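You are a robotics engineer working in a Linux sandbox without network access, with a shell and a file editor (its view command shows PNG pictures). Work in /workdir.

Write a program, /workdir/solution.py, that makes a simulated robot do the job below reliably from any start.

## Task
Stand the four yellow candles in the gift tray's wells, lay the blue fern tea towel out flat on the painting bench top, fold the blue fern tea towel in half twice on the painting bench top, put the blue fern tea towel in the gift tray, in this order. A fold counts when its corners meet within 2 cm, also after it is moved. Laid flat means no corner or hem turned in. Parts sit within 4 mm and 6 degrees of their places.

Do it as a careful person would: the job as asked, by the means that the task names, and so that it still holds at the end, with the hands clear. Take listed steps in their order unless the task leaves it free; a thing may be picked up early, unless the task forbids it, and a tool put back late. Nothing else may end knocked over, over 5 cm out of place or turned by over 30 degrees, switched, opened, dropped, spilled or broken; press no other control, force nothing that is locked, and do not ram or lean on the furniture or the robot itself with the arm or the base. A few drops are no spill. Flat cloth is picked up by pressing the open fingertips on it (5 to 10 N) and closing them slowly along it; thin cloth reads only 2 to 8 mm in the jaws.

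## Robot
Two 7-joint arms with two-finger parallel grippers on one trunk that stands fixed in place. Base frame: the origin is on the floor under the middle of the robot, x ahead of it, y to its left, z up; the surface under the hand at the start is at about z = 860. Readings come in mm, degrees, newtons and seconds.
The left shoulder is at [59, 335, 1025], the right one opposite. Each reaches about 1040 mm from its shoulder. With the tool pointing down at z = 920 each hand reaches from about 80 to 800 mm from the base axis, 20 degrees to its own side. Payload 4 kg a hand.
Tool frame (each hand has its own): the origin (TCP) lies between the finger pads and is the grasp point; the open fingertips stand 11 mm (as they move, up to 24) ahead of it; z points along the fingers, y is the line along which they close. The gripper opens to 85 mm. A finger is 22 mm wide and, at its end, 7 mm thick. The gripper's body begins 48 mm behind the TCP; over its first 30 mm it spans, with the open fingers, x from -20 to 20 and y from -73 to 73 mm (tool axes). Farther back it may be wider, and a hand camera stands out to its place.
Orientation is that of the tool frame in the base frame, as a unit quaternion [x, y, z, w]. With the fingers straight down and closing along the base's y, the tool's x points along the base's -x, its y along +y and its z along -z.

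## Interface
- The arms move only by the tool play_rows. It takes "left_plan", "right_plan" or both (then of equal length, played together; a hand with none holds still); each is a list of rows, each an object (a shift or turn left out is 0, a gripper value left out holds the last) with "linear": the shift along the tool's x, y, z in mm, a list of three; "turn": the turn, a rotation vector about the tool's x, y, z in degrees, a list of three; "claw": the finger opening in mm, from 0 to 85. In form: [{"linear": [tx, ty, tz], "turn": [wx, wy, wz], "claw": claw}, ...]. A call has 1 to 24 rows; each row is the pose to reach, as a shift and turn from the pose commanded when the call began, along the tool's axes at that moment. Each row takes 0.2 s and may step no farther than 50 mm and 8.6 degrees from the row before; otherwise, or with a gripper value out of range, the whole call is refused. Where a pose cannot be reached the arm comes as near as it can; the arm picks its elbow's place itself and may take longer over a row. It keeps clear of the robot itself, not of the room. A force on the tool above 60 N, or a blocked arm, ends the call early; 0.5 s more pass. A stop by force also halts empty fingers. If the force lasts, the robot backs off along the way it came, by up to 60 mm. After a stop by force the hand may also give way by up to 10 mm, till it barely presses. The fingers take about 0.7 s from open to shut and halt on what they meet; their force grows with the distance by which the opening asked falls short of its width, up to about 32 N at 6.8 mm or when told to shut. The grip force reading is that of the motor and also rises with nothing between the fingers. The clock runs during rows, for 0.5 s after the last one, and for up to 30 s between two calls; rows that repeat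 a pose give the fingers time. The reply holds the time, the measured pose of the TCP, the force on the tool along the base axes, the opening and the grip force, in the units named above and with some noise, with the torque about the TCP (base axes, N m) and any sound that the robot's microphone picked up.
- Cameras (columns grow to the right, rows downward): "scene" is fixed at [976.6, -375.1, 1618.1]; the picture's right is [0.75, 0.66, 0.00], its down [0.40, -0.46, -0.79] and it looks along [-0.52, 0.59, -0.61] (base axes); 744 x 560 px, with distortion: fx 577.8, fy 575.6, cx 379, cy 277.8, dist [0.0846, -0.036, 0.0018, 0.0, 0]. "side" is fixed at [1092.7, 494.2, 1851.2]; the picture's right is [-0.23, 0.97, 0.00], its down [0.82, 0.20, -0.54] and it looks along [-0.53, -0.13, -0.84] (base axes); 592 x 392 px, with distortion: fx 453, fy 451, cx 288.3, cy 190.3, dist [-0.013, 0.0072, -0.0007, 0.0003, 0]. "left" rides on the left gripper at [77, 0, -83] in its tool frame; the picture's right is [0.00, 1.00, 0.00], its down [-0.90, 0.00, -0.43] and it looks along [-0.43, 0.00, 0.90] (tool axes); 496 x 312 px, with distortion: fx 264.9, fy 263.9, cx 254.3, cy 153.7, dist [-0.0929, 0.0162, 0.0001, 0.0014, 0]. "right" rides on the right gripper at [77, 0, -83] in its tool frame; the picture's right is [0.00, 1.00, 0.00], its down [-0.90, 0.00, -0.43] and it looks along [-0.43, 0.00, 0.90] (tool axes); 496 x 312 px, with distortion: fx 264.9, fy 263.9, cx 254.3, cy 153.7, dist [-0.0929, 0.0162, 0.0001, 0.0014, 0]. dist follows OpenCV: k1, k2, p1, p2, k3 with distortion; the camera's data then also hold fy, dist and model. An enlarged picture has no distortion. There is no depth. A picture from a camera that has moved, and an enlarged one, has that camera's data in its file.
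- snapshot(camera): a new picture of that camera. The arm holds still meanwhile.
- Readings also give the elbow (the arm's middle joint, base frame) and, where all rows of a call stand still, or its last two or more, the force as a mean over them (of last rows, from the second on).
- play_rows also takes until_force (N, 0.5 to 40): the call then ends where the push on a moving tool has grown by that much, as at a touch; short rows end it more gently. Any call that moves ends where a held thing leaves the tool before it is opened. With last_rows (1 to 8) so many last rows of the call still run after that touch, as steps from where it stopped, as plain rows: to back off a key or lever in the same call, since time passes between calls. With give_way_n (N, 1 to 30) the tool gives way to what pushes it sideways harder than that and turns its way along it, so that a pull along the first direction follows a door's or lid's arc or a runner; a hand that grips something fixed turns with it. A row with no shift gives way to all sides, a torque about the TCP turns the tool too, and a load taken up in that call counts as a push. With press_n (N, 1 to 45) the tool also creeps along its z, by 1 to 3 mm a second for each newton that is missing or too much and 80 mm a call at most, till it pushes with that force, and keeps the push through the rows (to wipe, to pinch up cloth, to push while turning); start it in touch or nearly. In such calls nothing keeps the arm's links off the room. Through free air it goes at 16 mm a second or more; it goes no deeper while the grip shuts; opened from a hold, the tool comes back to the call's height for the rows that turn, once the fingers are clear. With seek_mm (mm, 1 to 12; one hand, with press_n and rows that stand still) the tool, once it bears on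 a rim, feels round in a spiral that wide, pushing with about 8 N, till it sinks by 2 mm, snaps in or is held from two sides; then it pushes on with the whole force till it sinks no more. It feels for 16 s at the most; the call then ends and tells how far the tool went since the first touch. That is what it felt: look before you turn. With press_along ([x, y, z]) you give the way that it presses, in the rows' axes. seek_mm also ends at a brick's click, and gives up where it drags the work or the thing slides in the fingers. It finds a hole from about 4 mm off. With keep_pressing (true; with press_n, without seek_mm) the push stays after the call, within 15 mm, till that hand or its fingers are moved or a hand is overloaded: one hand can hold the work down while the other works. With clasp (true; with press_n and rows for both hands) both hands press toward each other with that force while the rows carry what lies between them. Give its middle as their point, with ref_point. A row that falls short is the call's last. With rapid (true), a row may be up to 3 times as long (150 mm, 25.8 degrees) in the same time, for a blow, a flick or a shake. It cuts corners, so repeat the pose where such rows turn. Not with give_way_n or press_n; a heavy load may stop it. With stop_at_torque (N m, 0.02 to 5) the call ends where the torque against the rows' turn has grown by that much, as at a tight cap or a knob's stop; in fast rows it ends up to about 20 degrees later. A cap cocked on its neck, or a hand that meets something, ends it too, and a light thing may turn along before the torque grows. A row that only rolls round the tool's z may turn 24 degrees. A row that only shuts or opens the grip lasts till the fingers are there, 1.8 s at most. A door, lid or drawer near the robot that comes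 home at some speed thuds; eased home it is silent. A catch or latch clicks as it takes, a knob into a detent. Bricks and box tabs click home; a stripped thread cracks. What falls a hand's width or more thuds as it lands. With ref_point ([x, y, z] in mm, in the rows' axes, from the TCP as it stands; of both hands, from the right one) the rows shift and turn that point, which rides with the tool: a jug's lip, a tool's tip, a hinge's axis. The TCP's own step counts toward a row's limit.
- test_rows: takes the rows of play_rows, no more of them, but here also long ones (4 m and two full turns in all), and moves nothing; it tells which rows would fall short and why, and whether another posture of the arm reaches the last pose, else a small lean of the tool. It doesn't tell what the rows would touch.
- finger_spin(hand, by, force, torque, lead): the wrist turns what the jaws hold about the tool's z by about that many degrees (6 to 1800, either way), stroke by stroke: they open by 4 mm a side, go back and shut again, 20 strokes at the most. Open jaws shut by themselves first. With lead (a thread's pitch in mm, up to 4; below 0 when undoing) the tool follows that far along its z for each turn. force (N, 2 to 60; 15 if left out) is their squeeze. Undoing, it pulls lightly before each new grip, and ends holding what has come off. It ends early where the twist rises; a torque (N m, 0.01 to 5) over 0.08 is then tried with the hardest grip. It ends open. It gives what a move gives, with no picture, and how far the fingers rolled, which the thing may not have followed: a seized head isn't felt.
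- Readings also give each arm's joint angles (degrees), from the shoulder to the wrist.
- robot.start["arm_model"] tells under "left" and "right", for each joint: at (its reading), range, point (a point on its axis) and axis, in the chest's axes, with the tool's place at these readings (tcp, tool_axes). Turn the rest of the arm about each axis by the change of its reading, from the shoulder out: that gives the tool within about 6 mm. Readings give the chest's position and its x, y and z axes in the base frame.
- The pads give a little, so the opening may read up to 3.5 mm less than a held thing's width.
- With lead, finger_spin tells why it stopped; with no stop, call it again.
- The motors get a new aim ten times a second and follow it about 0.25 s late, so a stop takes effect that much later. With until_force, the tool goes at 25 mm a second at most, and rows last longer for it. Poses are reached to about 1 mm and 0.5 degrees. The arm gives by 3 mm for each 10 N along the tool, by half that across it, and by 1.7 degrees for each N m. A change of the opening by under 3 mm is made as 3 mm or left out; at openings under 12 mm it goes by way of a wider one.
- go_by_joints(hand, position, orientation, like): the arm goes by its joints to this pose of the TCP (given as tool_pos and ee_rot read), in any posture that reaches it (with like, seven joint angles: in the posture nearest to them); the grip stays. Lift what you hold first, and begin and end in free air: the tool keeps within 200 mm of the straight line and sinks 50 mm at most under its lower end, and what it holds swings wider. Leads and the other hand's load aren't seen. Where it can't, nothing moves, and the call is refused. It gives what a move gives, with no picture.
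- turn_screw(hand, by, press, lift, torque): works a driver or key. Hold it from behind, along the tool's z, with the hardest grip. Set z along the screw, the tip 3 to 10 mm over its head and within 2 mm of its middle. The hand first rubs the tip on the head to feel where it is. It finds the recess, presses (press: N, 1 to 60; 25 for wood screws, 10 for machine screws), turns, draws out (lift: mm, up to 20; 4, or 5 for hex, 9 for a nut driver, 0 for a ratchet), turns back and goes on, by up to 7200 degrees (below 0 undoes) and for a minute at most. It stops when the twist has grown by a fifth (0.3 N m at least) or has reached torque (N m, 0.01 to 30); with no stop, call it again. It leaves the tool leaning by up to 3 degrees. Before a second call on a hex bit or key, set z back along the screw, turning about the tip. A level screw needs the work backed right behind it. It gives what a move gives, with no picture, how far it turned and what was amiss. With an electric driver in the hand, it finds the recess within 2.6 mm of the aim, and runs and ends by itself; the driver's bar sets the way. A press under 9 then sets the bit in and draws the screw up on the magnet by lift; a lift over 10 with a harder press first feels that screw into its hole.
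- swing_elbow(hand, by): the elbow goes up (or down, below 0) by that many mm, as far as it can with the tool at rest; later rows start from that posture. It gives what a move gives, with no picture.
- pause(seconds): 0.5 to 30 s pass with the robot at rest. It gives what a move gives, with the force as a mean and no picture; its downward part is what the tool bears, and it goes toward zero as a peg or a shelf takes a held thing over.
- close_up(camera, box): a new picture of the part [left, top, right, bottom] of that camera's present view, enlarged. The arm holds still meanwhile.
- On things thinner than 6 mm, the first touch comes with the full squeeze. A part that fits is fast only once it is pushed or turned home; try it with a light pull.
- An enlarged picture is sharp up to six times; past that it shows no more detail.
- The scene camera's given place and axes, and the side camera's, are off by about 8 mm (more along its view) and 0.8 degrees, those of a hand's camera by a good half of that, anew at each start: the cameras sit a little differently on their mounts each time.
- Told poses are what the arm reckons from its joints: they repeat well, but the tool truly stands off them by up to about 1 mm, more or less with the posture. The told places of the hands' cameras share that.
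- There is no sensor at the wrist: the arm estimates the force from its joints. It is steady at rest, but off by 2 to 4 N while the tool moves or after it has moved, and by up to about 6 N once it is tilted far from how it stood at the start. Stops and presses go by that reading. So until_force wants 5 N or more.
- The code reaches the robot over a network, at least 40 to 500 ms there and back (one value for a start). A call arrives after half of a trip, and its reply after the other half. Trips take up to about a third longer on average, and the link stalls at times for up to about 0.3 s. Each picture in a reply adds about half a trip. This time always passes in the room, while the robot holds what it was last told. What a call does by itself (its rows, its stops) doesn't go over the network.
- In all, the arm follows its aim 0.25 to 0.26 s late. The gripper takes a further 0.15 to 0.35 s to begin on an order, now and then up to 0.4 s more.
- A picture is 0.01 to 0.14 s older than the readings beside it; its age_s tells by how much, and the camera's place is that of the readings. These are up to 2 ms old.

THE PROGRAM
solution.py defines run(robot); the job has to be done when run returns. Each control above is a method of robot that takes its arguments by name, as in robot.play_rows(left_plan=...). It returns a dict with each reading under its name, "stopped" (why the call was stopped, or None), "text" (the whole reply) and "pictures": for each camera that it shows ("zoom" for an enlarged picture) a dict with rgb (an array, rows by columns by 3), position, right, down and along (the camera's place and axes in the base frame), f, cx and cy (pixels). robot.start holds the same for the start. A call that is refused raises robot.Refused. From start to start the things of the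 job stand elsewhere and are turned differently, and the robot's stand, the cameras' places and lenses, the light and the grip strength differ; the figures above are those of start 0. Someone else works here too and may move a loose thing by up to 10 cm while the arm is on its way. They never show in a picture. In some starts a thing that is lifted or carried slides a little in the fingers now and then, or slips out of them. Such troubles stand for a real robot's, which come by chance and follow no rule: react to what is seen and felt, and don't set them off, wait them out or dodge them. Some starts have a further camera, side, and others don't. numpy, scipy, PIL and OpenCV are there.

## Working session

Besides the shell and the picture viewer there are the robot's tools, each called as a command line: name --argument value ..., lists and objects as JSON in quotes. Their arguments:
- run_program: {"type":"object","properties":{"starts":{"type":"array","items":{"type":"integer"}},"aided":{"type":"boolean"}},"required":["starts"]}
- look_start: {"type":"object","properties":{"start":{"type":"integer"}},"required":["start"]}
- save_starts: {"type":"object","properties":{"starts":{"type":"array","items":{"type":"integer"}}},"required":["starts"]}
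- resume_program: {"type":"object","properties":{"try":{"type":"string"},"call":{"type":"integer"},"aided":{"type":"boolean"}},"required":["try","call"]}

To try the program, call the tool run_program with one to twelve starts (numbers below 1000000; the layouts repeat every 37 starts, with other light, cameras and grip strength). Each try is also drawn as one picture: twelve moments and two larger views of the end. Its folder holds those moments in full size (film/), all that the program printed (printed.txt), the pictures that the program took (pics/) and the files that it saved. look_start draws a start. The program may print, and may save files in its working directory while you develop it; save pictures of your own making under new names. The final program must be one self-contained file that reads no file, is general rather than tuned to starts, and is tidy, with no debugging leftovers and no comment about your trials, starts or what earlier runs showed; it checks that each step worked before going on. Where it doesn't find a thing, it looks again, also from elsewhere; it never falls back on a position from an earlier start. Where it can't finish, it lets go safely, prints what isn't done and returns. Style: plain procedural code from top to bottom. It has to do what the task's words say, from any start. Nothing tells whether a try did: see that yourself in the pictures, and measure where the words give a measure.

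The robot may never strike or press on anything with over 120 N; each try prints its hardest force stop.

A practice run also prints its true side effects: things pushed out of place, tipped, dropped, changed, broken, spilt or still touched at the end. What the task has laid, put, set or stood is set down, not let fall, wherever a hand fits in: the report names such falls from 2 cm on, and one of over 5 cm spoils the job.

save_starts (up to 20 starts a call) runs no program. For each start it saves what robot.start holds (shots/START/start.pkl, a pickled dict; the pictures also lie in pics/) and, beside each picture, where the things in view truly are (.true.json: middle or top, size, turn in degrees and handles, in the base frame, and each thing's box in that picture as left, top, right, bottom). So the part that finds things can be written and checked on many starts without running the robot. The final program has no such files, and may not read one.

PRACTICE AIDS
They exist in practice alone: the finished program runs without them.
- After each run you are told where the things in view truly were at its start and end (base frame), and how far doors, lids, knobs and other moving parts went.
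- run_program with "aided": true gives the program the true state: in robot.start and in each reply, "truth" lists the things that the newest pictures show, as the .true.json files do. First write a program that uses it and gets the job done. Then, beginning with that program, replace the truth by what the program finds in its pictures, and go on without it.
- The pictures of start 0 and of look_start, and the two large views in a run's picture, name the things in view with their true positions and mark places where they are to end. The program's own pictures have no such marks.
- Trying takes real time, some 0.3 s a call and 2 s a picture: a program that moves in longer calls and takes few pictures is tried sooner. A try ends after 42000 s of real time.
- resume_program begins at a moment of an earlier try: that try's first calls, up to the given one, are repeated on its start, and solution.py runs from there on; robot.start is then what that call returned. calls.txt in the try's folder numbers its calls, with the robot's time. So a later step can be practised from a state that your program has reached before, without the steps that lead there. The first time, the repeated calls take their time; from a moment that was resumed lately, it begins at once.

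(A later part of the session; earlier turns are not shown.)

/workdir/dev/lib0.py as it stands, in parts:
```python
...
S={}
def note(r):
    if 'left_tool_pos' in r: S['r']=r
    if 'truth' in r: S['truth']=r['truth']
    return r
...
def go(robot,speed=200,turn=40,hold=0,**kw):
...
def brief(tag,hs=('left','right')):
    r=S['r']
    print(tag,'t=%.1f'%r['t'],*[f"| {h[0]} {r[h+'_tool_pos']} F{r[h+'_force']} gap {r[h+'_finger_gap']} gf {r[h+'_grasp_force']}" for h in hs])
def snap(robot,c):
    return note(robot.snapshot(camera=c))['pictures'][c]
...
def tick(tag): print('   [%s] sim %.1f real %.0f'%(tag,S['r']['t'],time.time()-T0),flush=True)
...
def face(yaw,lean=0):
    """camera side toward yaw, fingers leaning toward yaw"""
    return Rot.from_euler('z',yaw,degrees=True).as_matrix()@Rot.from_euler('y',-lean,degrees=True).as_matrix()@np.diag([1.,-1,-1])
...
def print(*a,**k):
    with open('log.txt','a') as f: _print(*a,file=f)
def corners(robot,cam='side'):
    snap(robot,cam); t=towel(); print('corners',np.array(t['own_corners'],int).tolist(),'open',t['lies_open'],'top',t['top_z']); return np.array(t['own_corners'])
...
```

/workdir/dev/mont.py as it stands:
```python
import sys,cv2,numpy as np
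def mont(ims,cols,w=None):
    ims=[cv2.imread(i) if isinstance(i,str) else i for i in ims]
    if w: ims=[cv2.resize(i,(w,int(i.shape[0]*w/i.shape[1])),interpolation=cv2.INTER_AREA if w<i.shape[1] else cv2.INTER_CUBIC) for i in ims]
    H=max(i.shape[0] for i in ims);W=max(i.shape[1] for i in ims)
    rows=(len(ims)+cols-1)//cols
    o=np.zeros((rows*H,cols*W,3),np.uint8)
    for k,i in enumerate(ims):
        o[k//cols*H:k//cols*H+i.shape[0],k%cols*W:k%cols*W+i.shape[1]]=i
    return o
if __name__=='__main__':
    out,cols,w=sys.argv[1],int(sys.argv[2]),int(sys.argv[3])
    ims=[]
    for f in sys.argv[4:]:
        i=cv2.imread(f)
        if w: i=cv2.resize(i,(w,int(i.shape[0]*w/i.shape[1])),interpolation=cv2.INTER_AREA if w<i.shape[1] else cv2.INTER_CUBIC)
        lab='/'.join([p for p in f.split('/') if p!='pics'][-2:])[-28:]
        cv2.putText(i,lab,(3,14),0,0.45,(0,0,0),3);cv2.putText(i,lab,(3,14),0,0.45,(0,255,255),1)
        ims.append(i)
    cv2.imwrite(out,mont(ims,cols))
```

View /workdir/view/a.png

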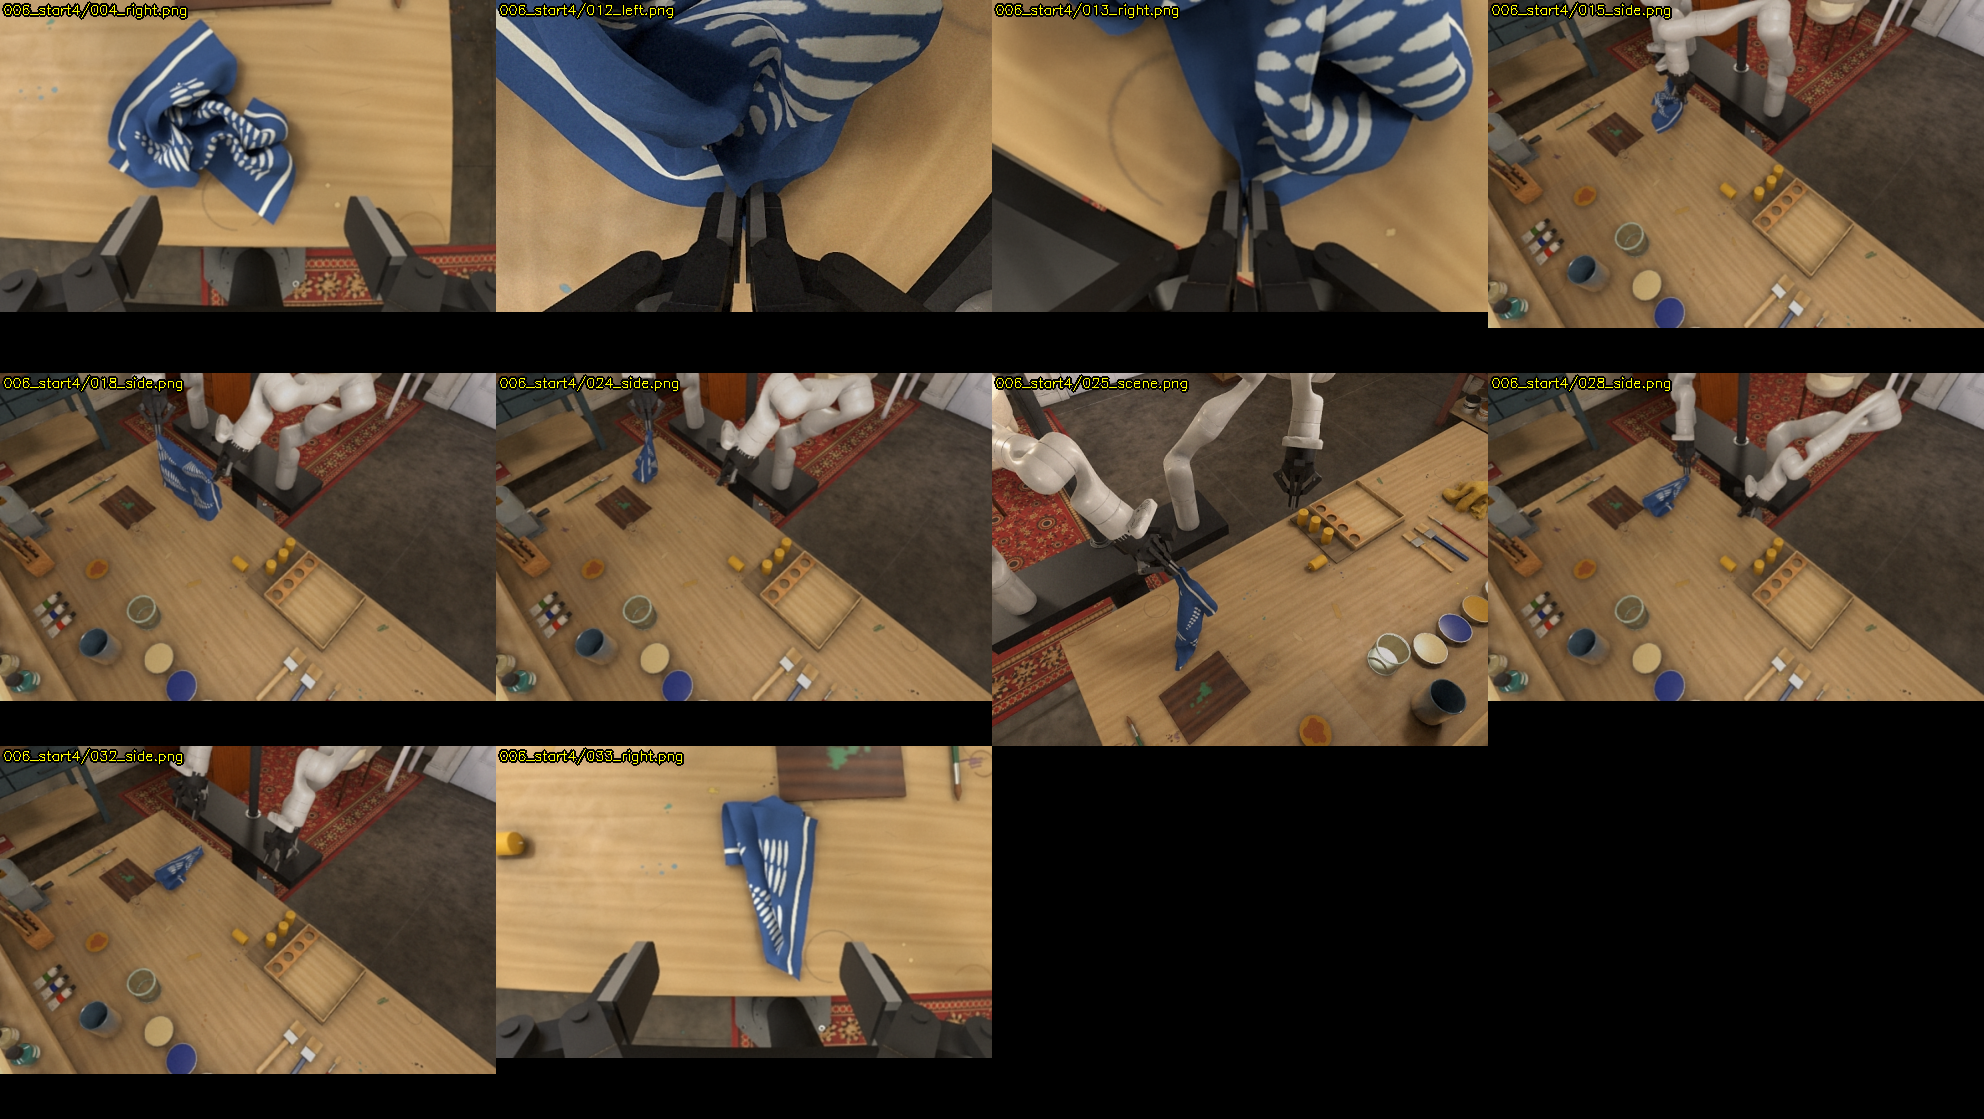

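```bash
cd /workdir; sed -n 12,20p runs/006_start4/calls.txt | tr '\n' ';'; cat > dev/e4.py <<'E'
def rows(robot,h,pl,**k):
    r=note(robot.play_rows(**{h+'_plan':pl},**k))
    if r['stopped']: print('STOP',r['stopped'])
    return r
def run(robot):
    note(robot.start); brief('resume')
    b=np.array([790,700.]); y0=b[1]-440; x0=b[0]-200
    S['pic']={'side':snap(robot,'side')}
    RL,RR=face(-45,30),face(45,30)
    rows(robot,'left',[{'claw':0}]); brief('reclaw')
    P=[(x0+110,1170),(x0+80,1100),(x0-80,930),(x0-190,890)]
    y0=330
    go(robot,left=[([x,y0+167,z],RL) for x,z in P],right=[([x,y0-167,z],RR) for x,z in P],speed=150); brief('laid')
    corners(robot)
    go(robot,left=(None,None,40),right=(None,None,40),hold=2)
    go(robot,left=([x0-200,y0+250,1150],face(0,25)),right=([x0-200,y0-200,1050],face(30,25),85))
    go(robot,left=([300,620,1150],face(0,25)),right=([x0-60,y0-100,1180],face(45,35),85))
    corners(robot); snap(robot,'right'); tick('end')
E
cat dev/lib0.py dev/e4.py > solution.py
```

```text
12 36.9 s play_rows;13 37.0 s snapshot;14 39.3 s play_rows;15 40.7 s play_rows;16 41.9 s play_rows;17 43.0 s play_rows;18 43.1 s snapshot;19 43.3 s snapshot;20 48.6 s play_rows;
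```

resume_program --try "runs/006_start4" --call 14 --aided true

```text
start 4: the program ran to its end; ended at 52 s after 9 calls; force stops 0; side effects: none; picture: runs/007_start4/film.png
truly, at the start (base frame, mm): beeswax votive middle [410.0, 633.0, 898.0], turned -95.0 degrees; beeswax votive middle [462.0, 645.0, 898.0], turned -90.0 degrees; beeswax votive middle [527.0, 645.0, 898.0], turned -90.0 degrees; beeswax votive middle [586.0, 552.0, 878.0], turned -179.0 degrees; blue fern tea towel middle [498.0, 73.0, 876.0], its own corners [[380.0, -13.0, 863.0], [539.0, 14.0, 861.0], [640.0, 82.0, 861.0], [456.0, 198.0, 861.0]], 36% lying open; painting bench top top [790.0, 700.0, 860.0], turned -90.0 degrees; gift tray top [495.0, 847.0, 872.0], turned -90.0 degrees; gift parts board middle [495.0, 780.0, 864.0], turned -90.0 degrees; wooden palette middle [730.0, 20.0, 862.0], turned -86.0 degrees; gift tray middle [495.0, 820.0, 881.0], turned -90.0 degrees
truly, at the end (base frame, mm): beeswax votive middle [410.0, 633.0, 898.0], turned -95.0 degrees; beeswax votive middle [462.0, 645.0, 898.0], turned -90.0 degrees; beeswax votive middle [527.0, 645.0, 898.0], turned -90.0 degrees; beeswax votive middle [586.0, 552.0, 878.0], turned -179.0 degrees; blue fern tea towel middle [689.0, 306.0, 872.0], its own corners [[716.0, 111.0, 868.0], [713.0, 151.0, 861.0], [709.0, 487.0, 863.0], [635.0, 460.0, 861.0]], 31% lying open; painting bench top top [790.0, 700.0, 860.0], turned -90.0 degrees; gift tray top [495.0, 847.0, 872.0], turned -90.0 degrees; gift parts board middle [495.0, 780.0, 864.0], turned -90.0 degrees; gift tray middle [495.0, 820.0, 881.0], turned -90.0 degrees; glass muller middle [780.0, 200.0, 910.0], turned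 90.0 degrees; wooden palette middle [730.0, 20.0, 862.0], turned -86.0 degrees
truly, parts that move: painting bench top far right drawer slides from 0 (shut) to 601 (open) mm: 0 at the start, 0 to 0 on the way, 0 at the end; painting bench bottom far right drawer slides from 0 (shut) to 601 (open) mm: 0 at the start, 0 to 0 on the way, 0 at the end; painting bench top right drawer slides from 0 (shut) to 601 (open) mm: 0 at the start, 0 to 0 on the way, 0 at the end
```

```bash
cd /workdir; R=$(ls -d runs/* | tail -1); cat $R/log.txt; tail -3 $R/calls.txt; ls $R/pics | tail -4; python3 dev/mont.py view/a.png 2 800 $(ls $R/pics/*.png | tail -n 2)
```

```text
resume t=39.3 | l [540.5, 420.2, 1199.4] F[-2.2, -0.3, -2.0] gap 2.0 gf 5.2 | r [539.9, 100.6, 1199.9] F[-2.9, 0.0, 1.0] gap 2.9 gf 19.0
reclaw t=40.3 | l [540.0, 421.6, 1199.3] F[-2.2, -0.2, -1.6] gap 2.0 gf 4.9 | r [539.8, 100.7, 1200.0] F[-2.7, 0.3, 1.3] gap 2.9 gf 19.1
laid t=43.5 | l [673.4, 483.1, 1175.0] F[-2.2, -1.6, 0.2] gap 2.3 gf 6.1 | r [653.5, 144.3, 1176.2] F[-2.2, 1.7, 0.5] gap 2.9 gf 19.2
corners [[643, 135, 1147], [701, 180, 944], [684, 482, 974], [689, 445, 1118]] open 0.14 top 1179.0
corners [[716, 111, 868], [713, 151, 861], [709, 487, 863], [635, 460, 861]] open 0.31 top 909.0
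   [end] sim 51.8 real 264
21 51.8 s play_rows
22 51.9 s snapshot
23 52.1 s snapshot
030_side.json
030_side.png
031_right.json
031_right.png
```

View /workdir/view/a.png

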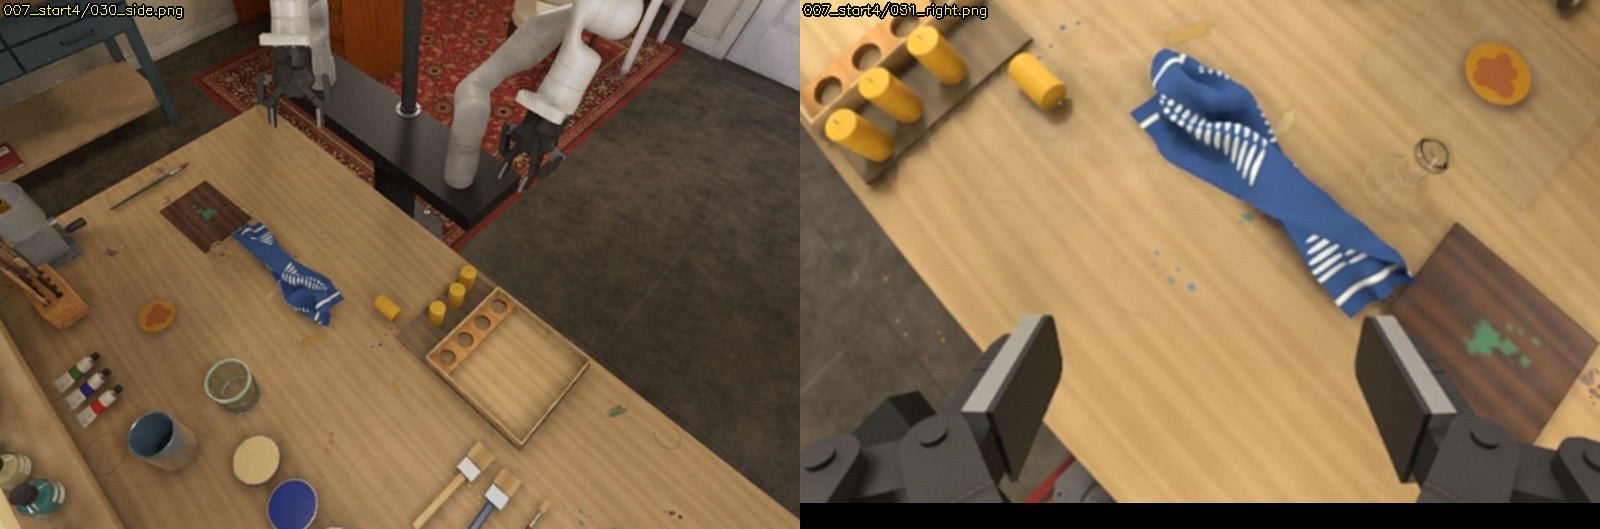

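```bash
cd /workdir; mkdir -p src; cat > src/a_motion.py <<'E'
import cv2
import numpy as np
from scipy import ndimage
from scipy.spatial.transform import Rotation

HANDS = ("left", "right")
SHOULDER = {"left": np.array([60.0, 330.0, 1025.0]), "right": np.array([60.0, -330.0, 1025.0])}
UPPER_ARM, FOREARM, WRIST_TO_TIP = 420.8, 314.4, 333.5
TIP = 24.0          # the shut fingertips stand this far ahead of the TCP
REACH = 712.0       # shoulder to wrist, with a margin
UP = np.array([0.0, 0.0, 1.0])

state = {}


class GiveUp(Exception):
    """The job cannot be carried on."""


# ---------------------------------------------------------------- poses and motion
# A pose is (tip, yaw, tilt): the point between the shut fingertips, the heading of the
# hand's camera side, and the lean of the fingers from straight down as an (x, y) vector.

def unit(v):
    v = np.asarray(v, float)
    return v / max(np.linalg.norm(v), 1e-9)


def heading(v):
    return float(np.degrees(np.arctan2(v[1], v[0])))


def along(angle):
    return np.array([np.cos(np.radians(angle)), np.sin(np.radians(angle))])


def wrap(angle):
    return (angle + 180.0) % 360.0 - 180.0


def at(xy, z):
    return np.array([xy[0], xy[1], z], float)


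def azimuth(hand, point):
    return heading(np.asarray(point[:2]) - SHOULDER[hand][:2])


def swing(tilt):
    return Rotation.from_rotvec(np.radians([tilt[1], -tilt[0], 0.0])).as_matrix()


def tool_axes(yaw, tilt):
    c, s = along(yaw)
    return swing(tilt) @ np.array([[c, s, 0.0], [s, -c, 0.0], [0.0, 0.0, -1.0]])


def reachable(hand, tip, tilt):
    """Whether the arm, elbow up, holds the fingertips there with that lean."""
    lean = np.radians(np.linalg.norm(tilt))
    fingers = at(unit(tilt) * np.sin(lean), -np.cos(lean))
    wrist = tip - WRIST_TO_TIP * fingers - SHOULDER[hand]
    span = np.linalg.norm(wrist)
    if not 275.0 < span < REACH:
        return False
    bend = np.arccos((FOREARM ** 2 + span ** 2 - UPPER_ARM ** 2) / (2 * FOREARM * span))
    rise = np.arcsin(wrist[2] / span) - bend
    forearm = at(unit(wrist[:2]) * np.cos(rise), np.sin(rise))
    return forearm @ fingers > np.cos(np.radians(111.0))


def within_reach(hand, tip, tilt):
    """The lean, increased away from the shoulder as far as the reach needs it."""
    away = along(azimuth(hand, tip))
    for extra in np.arange(0.0, 90.0, 0.5):
        if reachable(hand, tip, tilt + extra * away):
            return tilt + extra * away
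    return tilt


def keep(reply):
    if "left_tool_pos" in reply:
        state["reading"] = reply
    return reply


def reading(hand, name):
    return np.array(state["reading"][hand + "_" + name], float)


def tool_frame(hand):
    return reading(hand, "tool_pos"), Rotation.from_quat(reading(hand, "ee_rot")).as_matrix()


def pose_of(hand):
    tcp, axes = tool_frame(hand)
    tip = tcp + TIP * axes[:, 2]
    tilt = unit(axes[:2, 2]) * np.degrees(np.arccos(np.clip(-axes[2, 2], -1.0, 1.0)))
    yaw = heading((swing(tilt).T @ axes)[:2, 0])
    return tip, near_yaw(hand, tip, yaw), tilt


def near_yaw(hand, tip, yaw):
    """The same heading, counted so that the wrist never rolls through its limit."""
    return azimuth(hand, tip) + wrap(yaw - azimuth(hand, tip))


def row_to(hand, tip, axes, claw):
    tcp, now = tool_frame(hand)
    row = {"linear": (now.T @ (tip - TIP * axes[:, 2] - tcp)).round(2).tolist(),
           "turn": np.degrees(Rotation.from_matrix(now.T @ axes).as_rotvec()).round(2).tolist()}
    if claw is not None:
        row["claw"] = float(np.clip(claw, 0.0, 85.0))
    return row


def to(tip=None, yaw=None, tilt=None, claw=None):
    """A waypoint; what is left out stays as it is."""
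    return tip, yaw, tilt, claw


def move(robot, paths, speed=240.0, **options):
    """Move one or both hands through waypoints, in step. Returns why it stopped early, if so."""
    paths = {hand: path if isinstance(path, list) else [path] for hand, path in paths.items()}
    now = {hand: pose_of(hand) for hand in paths}
    steps = {hand: [] for hand in paths}
    for index in range(max(len(path) for path in paths.values())):
        goals, claws = {}, {}
        for hand, path in paths.items():
            tip, yaw, tilt, claws[hand] = path[index] if index < len(path) else to()
            tip = now[hand][0] if tip is None else np.asarray(tip, float)
            yaw = now[hand][1] if yaw is None else near_yaw(hand, tip, yaw)
            tilt = now[hand][2] if tilt is None else np.zeros(2) + tilt
            goals[hand] = tip, yaw, within_reach(hand, tip, tilt)
        count = max(1, *(int(np.ceil(np.linalg.norm(goals[h][0] - now[h][0]) / (0.2 * speed))) for h in paths))
        while True:
            legs = {hand: leg(hand, now[hand], goals[hand], count) for hand in paths}
            if all(small_steps(frames) for frames in legs.values()) or count > 80:
                break
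            count += 1
        for hand in paths:
            steps[hand] += [(tip, axes, claws[hand]) for tip, axes in legs[hand][1:]]
        now = goals
    total = len(steps[next(iter(paths))])
    size = int(np.ceil(total / np.ceil(total / 24)))
    for first in range(0, total, size):
        plans = {hand + "_plan": [row_to(hand, *step) for step in steps[hand][first:first + size]] for hand in paths}
        stopped = keep(robot.play_rows(**plans, **options))["stopped"]
        if stopped:
            return stopped
        for hand in paths:
            if np.linalg.norm(pose_of(hand)[0] - steps[hand][:first + size][-1][0]) > 8.0:
                return "the %s hand fell short" % hand
    return None


def leg(hand, start, goal, count):
    frames = [(start[0], tool_axes(start[1], start[2]))]
    for k in range(1, count + 1):
        tip, yaw, tilt = (a + (b - a) * k / count for a, b in zip(start, goal))
        frames.append((tip, tool_axes(yaw, within_reach(hand, tip, tilt))))
    return frames


def small_steps(frames):
    for (tip_a, a), (tip_b, b) in zip(frames, frames[1:]):
        turn = np.degrees(np.arccos(np.clip((np.trace(a.T @ b) - 1) / 2, -1.0, 1.0)))
        if turn > 7.7 or np.linalg.norm(tip_b - TIP * b[:, 2] - tip_a + TIP * a[:, 2]) > 46.0:
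            return False
    return True


def roll(robot, yaws):
    """Roll the hands about their own axes to these headings; quicker than a general turn."""
    turns = {hand: pose_of(hand)[1] - near_yaw(hand, pose_of(hand)[0], yaw) for hand, yaw in yaws.items()}
    roll_by(robot, turns)


def roll_by(robot, turns):
    count = int(np.ceil(max(abs(turn) for turn in turns.values()) / 23.0))
    if count:
        keep(robot.play_rows(**{hand + "_plan": [{"turn": [0.0, 0.0, turn * k / count]} for k in range(1, count + 1)]
                                for hand, turn in turns.items()}))


def unwind_wrists(robot):
    """Bring both wrist rolls to the middle of their range."""
    roll_by(robot, {hand: -reading(hand, "joint angles")[6] * (1.0 if hand == "left" else -1.0) for hand in HANDS})
E
python3 - <<'E'
import pickle
t={tuple(np_ for np_ in map(round,pickle.load(open(f'/workdir/shots/{s}/start.pkl','rb'))['left_tool_pos'])):s for s in range(37)}
open('/workdir/dev/dbg.py','w').write('''
import time
STARTS=%r
T0=time.time()
def which(robot):
    p=np.array(robot.start['left_tool_pos'])
    return STARTS[min(STARTS,key=lambda k:np.linalg.norm(p-k))]
def log(*a):
    with open('log.txt','a') as f: print('[%%.1f/%%.0f]'%%(state['reading']['t'],time.time()-T0),*a,file=f)
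def brief(tag,hs=HANDS):
    log(tag,*["| %%s %%s F%%s gap %%.1f gf %%.1f"%%(h[0],pose_of(h)[0].round(1).tolist(),reading(h,'force').tolist(),reading(h,'finger_gap'),reading(h,'grasp_force')) for h in hs])
_keep=keep
def keep(r):
    if r.get('truth'):
        for t in r['truth']:
            if 'votive' not in t['name']: state.setdefault('truth',{})[t['name']+('_top' if 'top' in t else '')]=t
        state['truth_all']=r['truth']
    r=_keep(r)
    if r.get('stopped'): log('STOP',r['stopped'][:90])
    return r
def snap(robot,c): return keep(robot.snapshot(camera=c))['pictures'][c]
def tw(): return state['truth']['blue fern tea towel']
def tcorners(robot,cam='scene'):
    if cam: snap(robot,cam)
    t=tw(); log('corners',np.array(t['own_corners'],int).tolist(),'open',t['lies_open'],'top',t['top_z']); return np.array(t['own_corners'])
def zoom(robot,P,cam='side',half=50):
    p=robot.start['pictures'][cam]
    d=np.array(P,float)-p['position']; z=d@p['along']; u=p['f']*(d@p['right'])/z+p['cx']; v=p['f']*(d@p['down'])/z+p['cy']
    H,W=p['rgb'].shape[:2]; hv=half*H/W
    u=np.clip(u,half,W-half);v=np.clip(v,hv,H-hv)
    return keep(robot.close_up(camera=cam,box=[int(u-half),int(v-hv),int(u+half),int(v+hv)]))['pictures']['zoom']
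'''%t)
E
cat > dev/e5.py <<'E'
ZT=860.
def pinch_pose(hand,xy,line,spread=60):
    best=None
    for off in range(-spread,spread+1,10):
        for yaw in (line+off,line+off+180):
            rel=abs(wrap(yaw-azimuth(hand,xy)))
            if rel>135: continue
            for lean in range(0,46,3):
                tilt=lean*along(yaw)*(1 if rel<90 else -1)
                if reachable(hand,at(xy,ZT+15),tilt):
                    c=lean+0.4*abs(off)+0.05*rel+(0.5*lean if rel>90 else 0)
                    if best is None or c<best[0]: best=(c,yaw,tilt)
                    break
    return best
def pinch(robot,tg,var,gap):
    P={}
    for h,(xy,line) in tg.items():
        c,yaw,tilt=pinch_pose(h,xy,line)
        lean=np.linalg.norm(tilt)
        P[h]=(xy+unit(tilt)*11*np.cos(np.radians(lean))*min(lean/10,1)*0.7,yaw,tilt,11*np.sin(np.radians(lean)))
        log(h,'pinch',xy.round(),'yaw',round(yaw),'lean',round(lean),'var',var,'gap',gap)
    w=move(robot,{h:[to(at(p[0],ZT+90),p[1],p[2],gap),to(at(p[0],ZT+20)),to(at(p[0],ZT+2+p[3]))] for h,p in P.items()})
    brief('down %s'%w,list(P))
    for h in P:
        ax=tool_frame(h)[1]; pa=(ax.T@-UP).tolist()
        def rows(pl,**k): keep(robot.play_rows(**{h+'_plan':pl},**k)); brief('  rows',[h])
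        if var==0:
            rows([{'claw':gap},{'claw':0}],press_n=7,press_along=pa)
        elif var==1:
            rows([{'claw':gap},{'claw':gap/2},{'claw':8}],press_n=7,press_along=pa)
            rows([{'linear':(ax.T@UP*2.5).tolist()},{'linear':(ax.T@UP*2.5).tolist(),'claw':0}])
        elif var==2:
            rows([{'claw':gap}],press_n=7,press_along=pa)
            n=6
            rows([{'linear':(ax.T@UP*(-2+1.5*k/n)).tolist(),'claw':gap*(1-k/n)} for k in range(1,n+1)]+[{'linear':(ax.T@UP*-0.5).tolist()}])
        elif var==3:
            rows([{'claw':gap}],press_n=7,press_along=pa)
            n=6
            rows([{'linear':(ax.T@UP*(1.5*k/n)).tolist(),'claw':gap*(1-k/n)} for k in range(1,n+1)]+[{'linear':(ax.T@UP*1.5).tolist()}])
    for h in P: snap(robot,h)
    w=move(robot,{h:to(at(p[0],ZT+70)) for h,p in P.items()},speed=120)
    brief('lifted %s'%w,list(P))
    return all(reading(h,'finger_gap')>0.8 for h in P)
def run(robot):
    keep(robot.start); s=which(robot)
    b=np.array(state['truth']['painting bench top_top']['top'][:2])
    k=[1,2,5,8,10,13,14,20,22,26,30,36].index(s); var=k%4; gap=(40,30,50)[k//4]
    unwind_wrists(robot)
    Q=np.array(tw()['own_corners']); c=np.array(tw()['centre'])
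    yc=np.clip(0,b[1]-600,b[1]-300); xe=b[0]-430
    park=lambda h: to([300,SHOULDER[h][1]*1.4,1150],0,0)
    for attempt in range(3):
        move(robot,{'right':to(at(c[:2],1100),azimuth('right',c),25*along(azimuth('right',c))),'left':park('left')})
        Q=tcorners(robot,'right')
        d=unit(c[:2]-Q[2,:2])
        if pinch(robot,{'right':(Q[2,:2]+d*(24+6*attempt),heading(d))},var,gap): break
    else: return
    move(robot,{'right':[to([xe+260,yc+150,ZT+70],heading(-d)+30),to([xe+260,yc+170,ZT+15])]})
    move(robot,{'right':[to(claw=45),to([xe+260,yc+170,ZT+100])]})
    for attempt in range(3):
        move(robot,{'right':to([xe+200,yc,1130],0,25*along(azimuth('right',[xe+200,yc]))),'left':park('left')})
        Q=tcorners(robot,'right'); c=np.array(tw()['centre'])
        tg={}
        for h,i in (('left',2),('right',1)):
            d=unit(c[:2]-Q[i,:2]); tg[h]=(Q[i,:2]+d*24,heading(d))
        if pinch(robot,tg,var,gap): break
        move(robot,{h:to(at(tg[h][0],ZT+15)) for h in HANDS}); move(robot,{h:[to(claw=45),to(at(tg[h][0],ZT+100))] for h in HANDS})
    else: return
    def both(x,w,z,yaw=None): return {h:to([x,yc+sg*w/2,z],None if yaw is None else sg*yaw,None if yaw is None else 0) for h,sg in (('left',1),('right',-1))}
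    def seq(*ps): return {h:[p[h] for p in ps] for h in HANDS}
    w=move(robot,seq(both(xe+100,270,ZT+260,30))); brief('up %s'%w)
    w=move(robot,seq(both(xe+100,380,ZT+260)),until_force=5); brief('taut %s'%w)
    W=np.linalg.norm(pose_of('left')[0]-pose_of('right')[0])-12
    tcorners(robot)
    w=move(robot,seq(both(xe-50,W,ZT+280),both(xe-50,W,ZT+90),both(xe+30,W,ZT+50),both(xe+220,W,ZT+35),both(xe+275,W,ZT+8)),speed=200); brief('laid %s'%w)
    tcorners(robot)
    move(robot,{h:[to(claw=40),to(pose_of(h)[0]+[0,0,60])] for h in HANDS},speed=100)
    move(robot,{'right':to([xe+150,yc,1150],0,25*along(azimuth('right',[xe+200,yc]))),'left':park('left')})
    tcorners(robot,'right')
E
cat src/a_motion.py dev/dbg.py dev/e5.py > solution.py; python3 -c "import solution"
```

```text
(no output)
```

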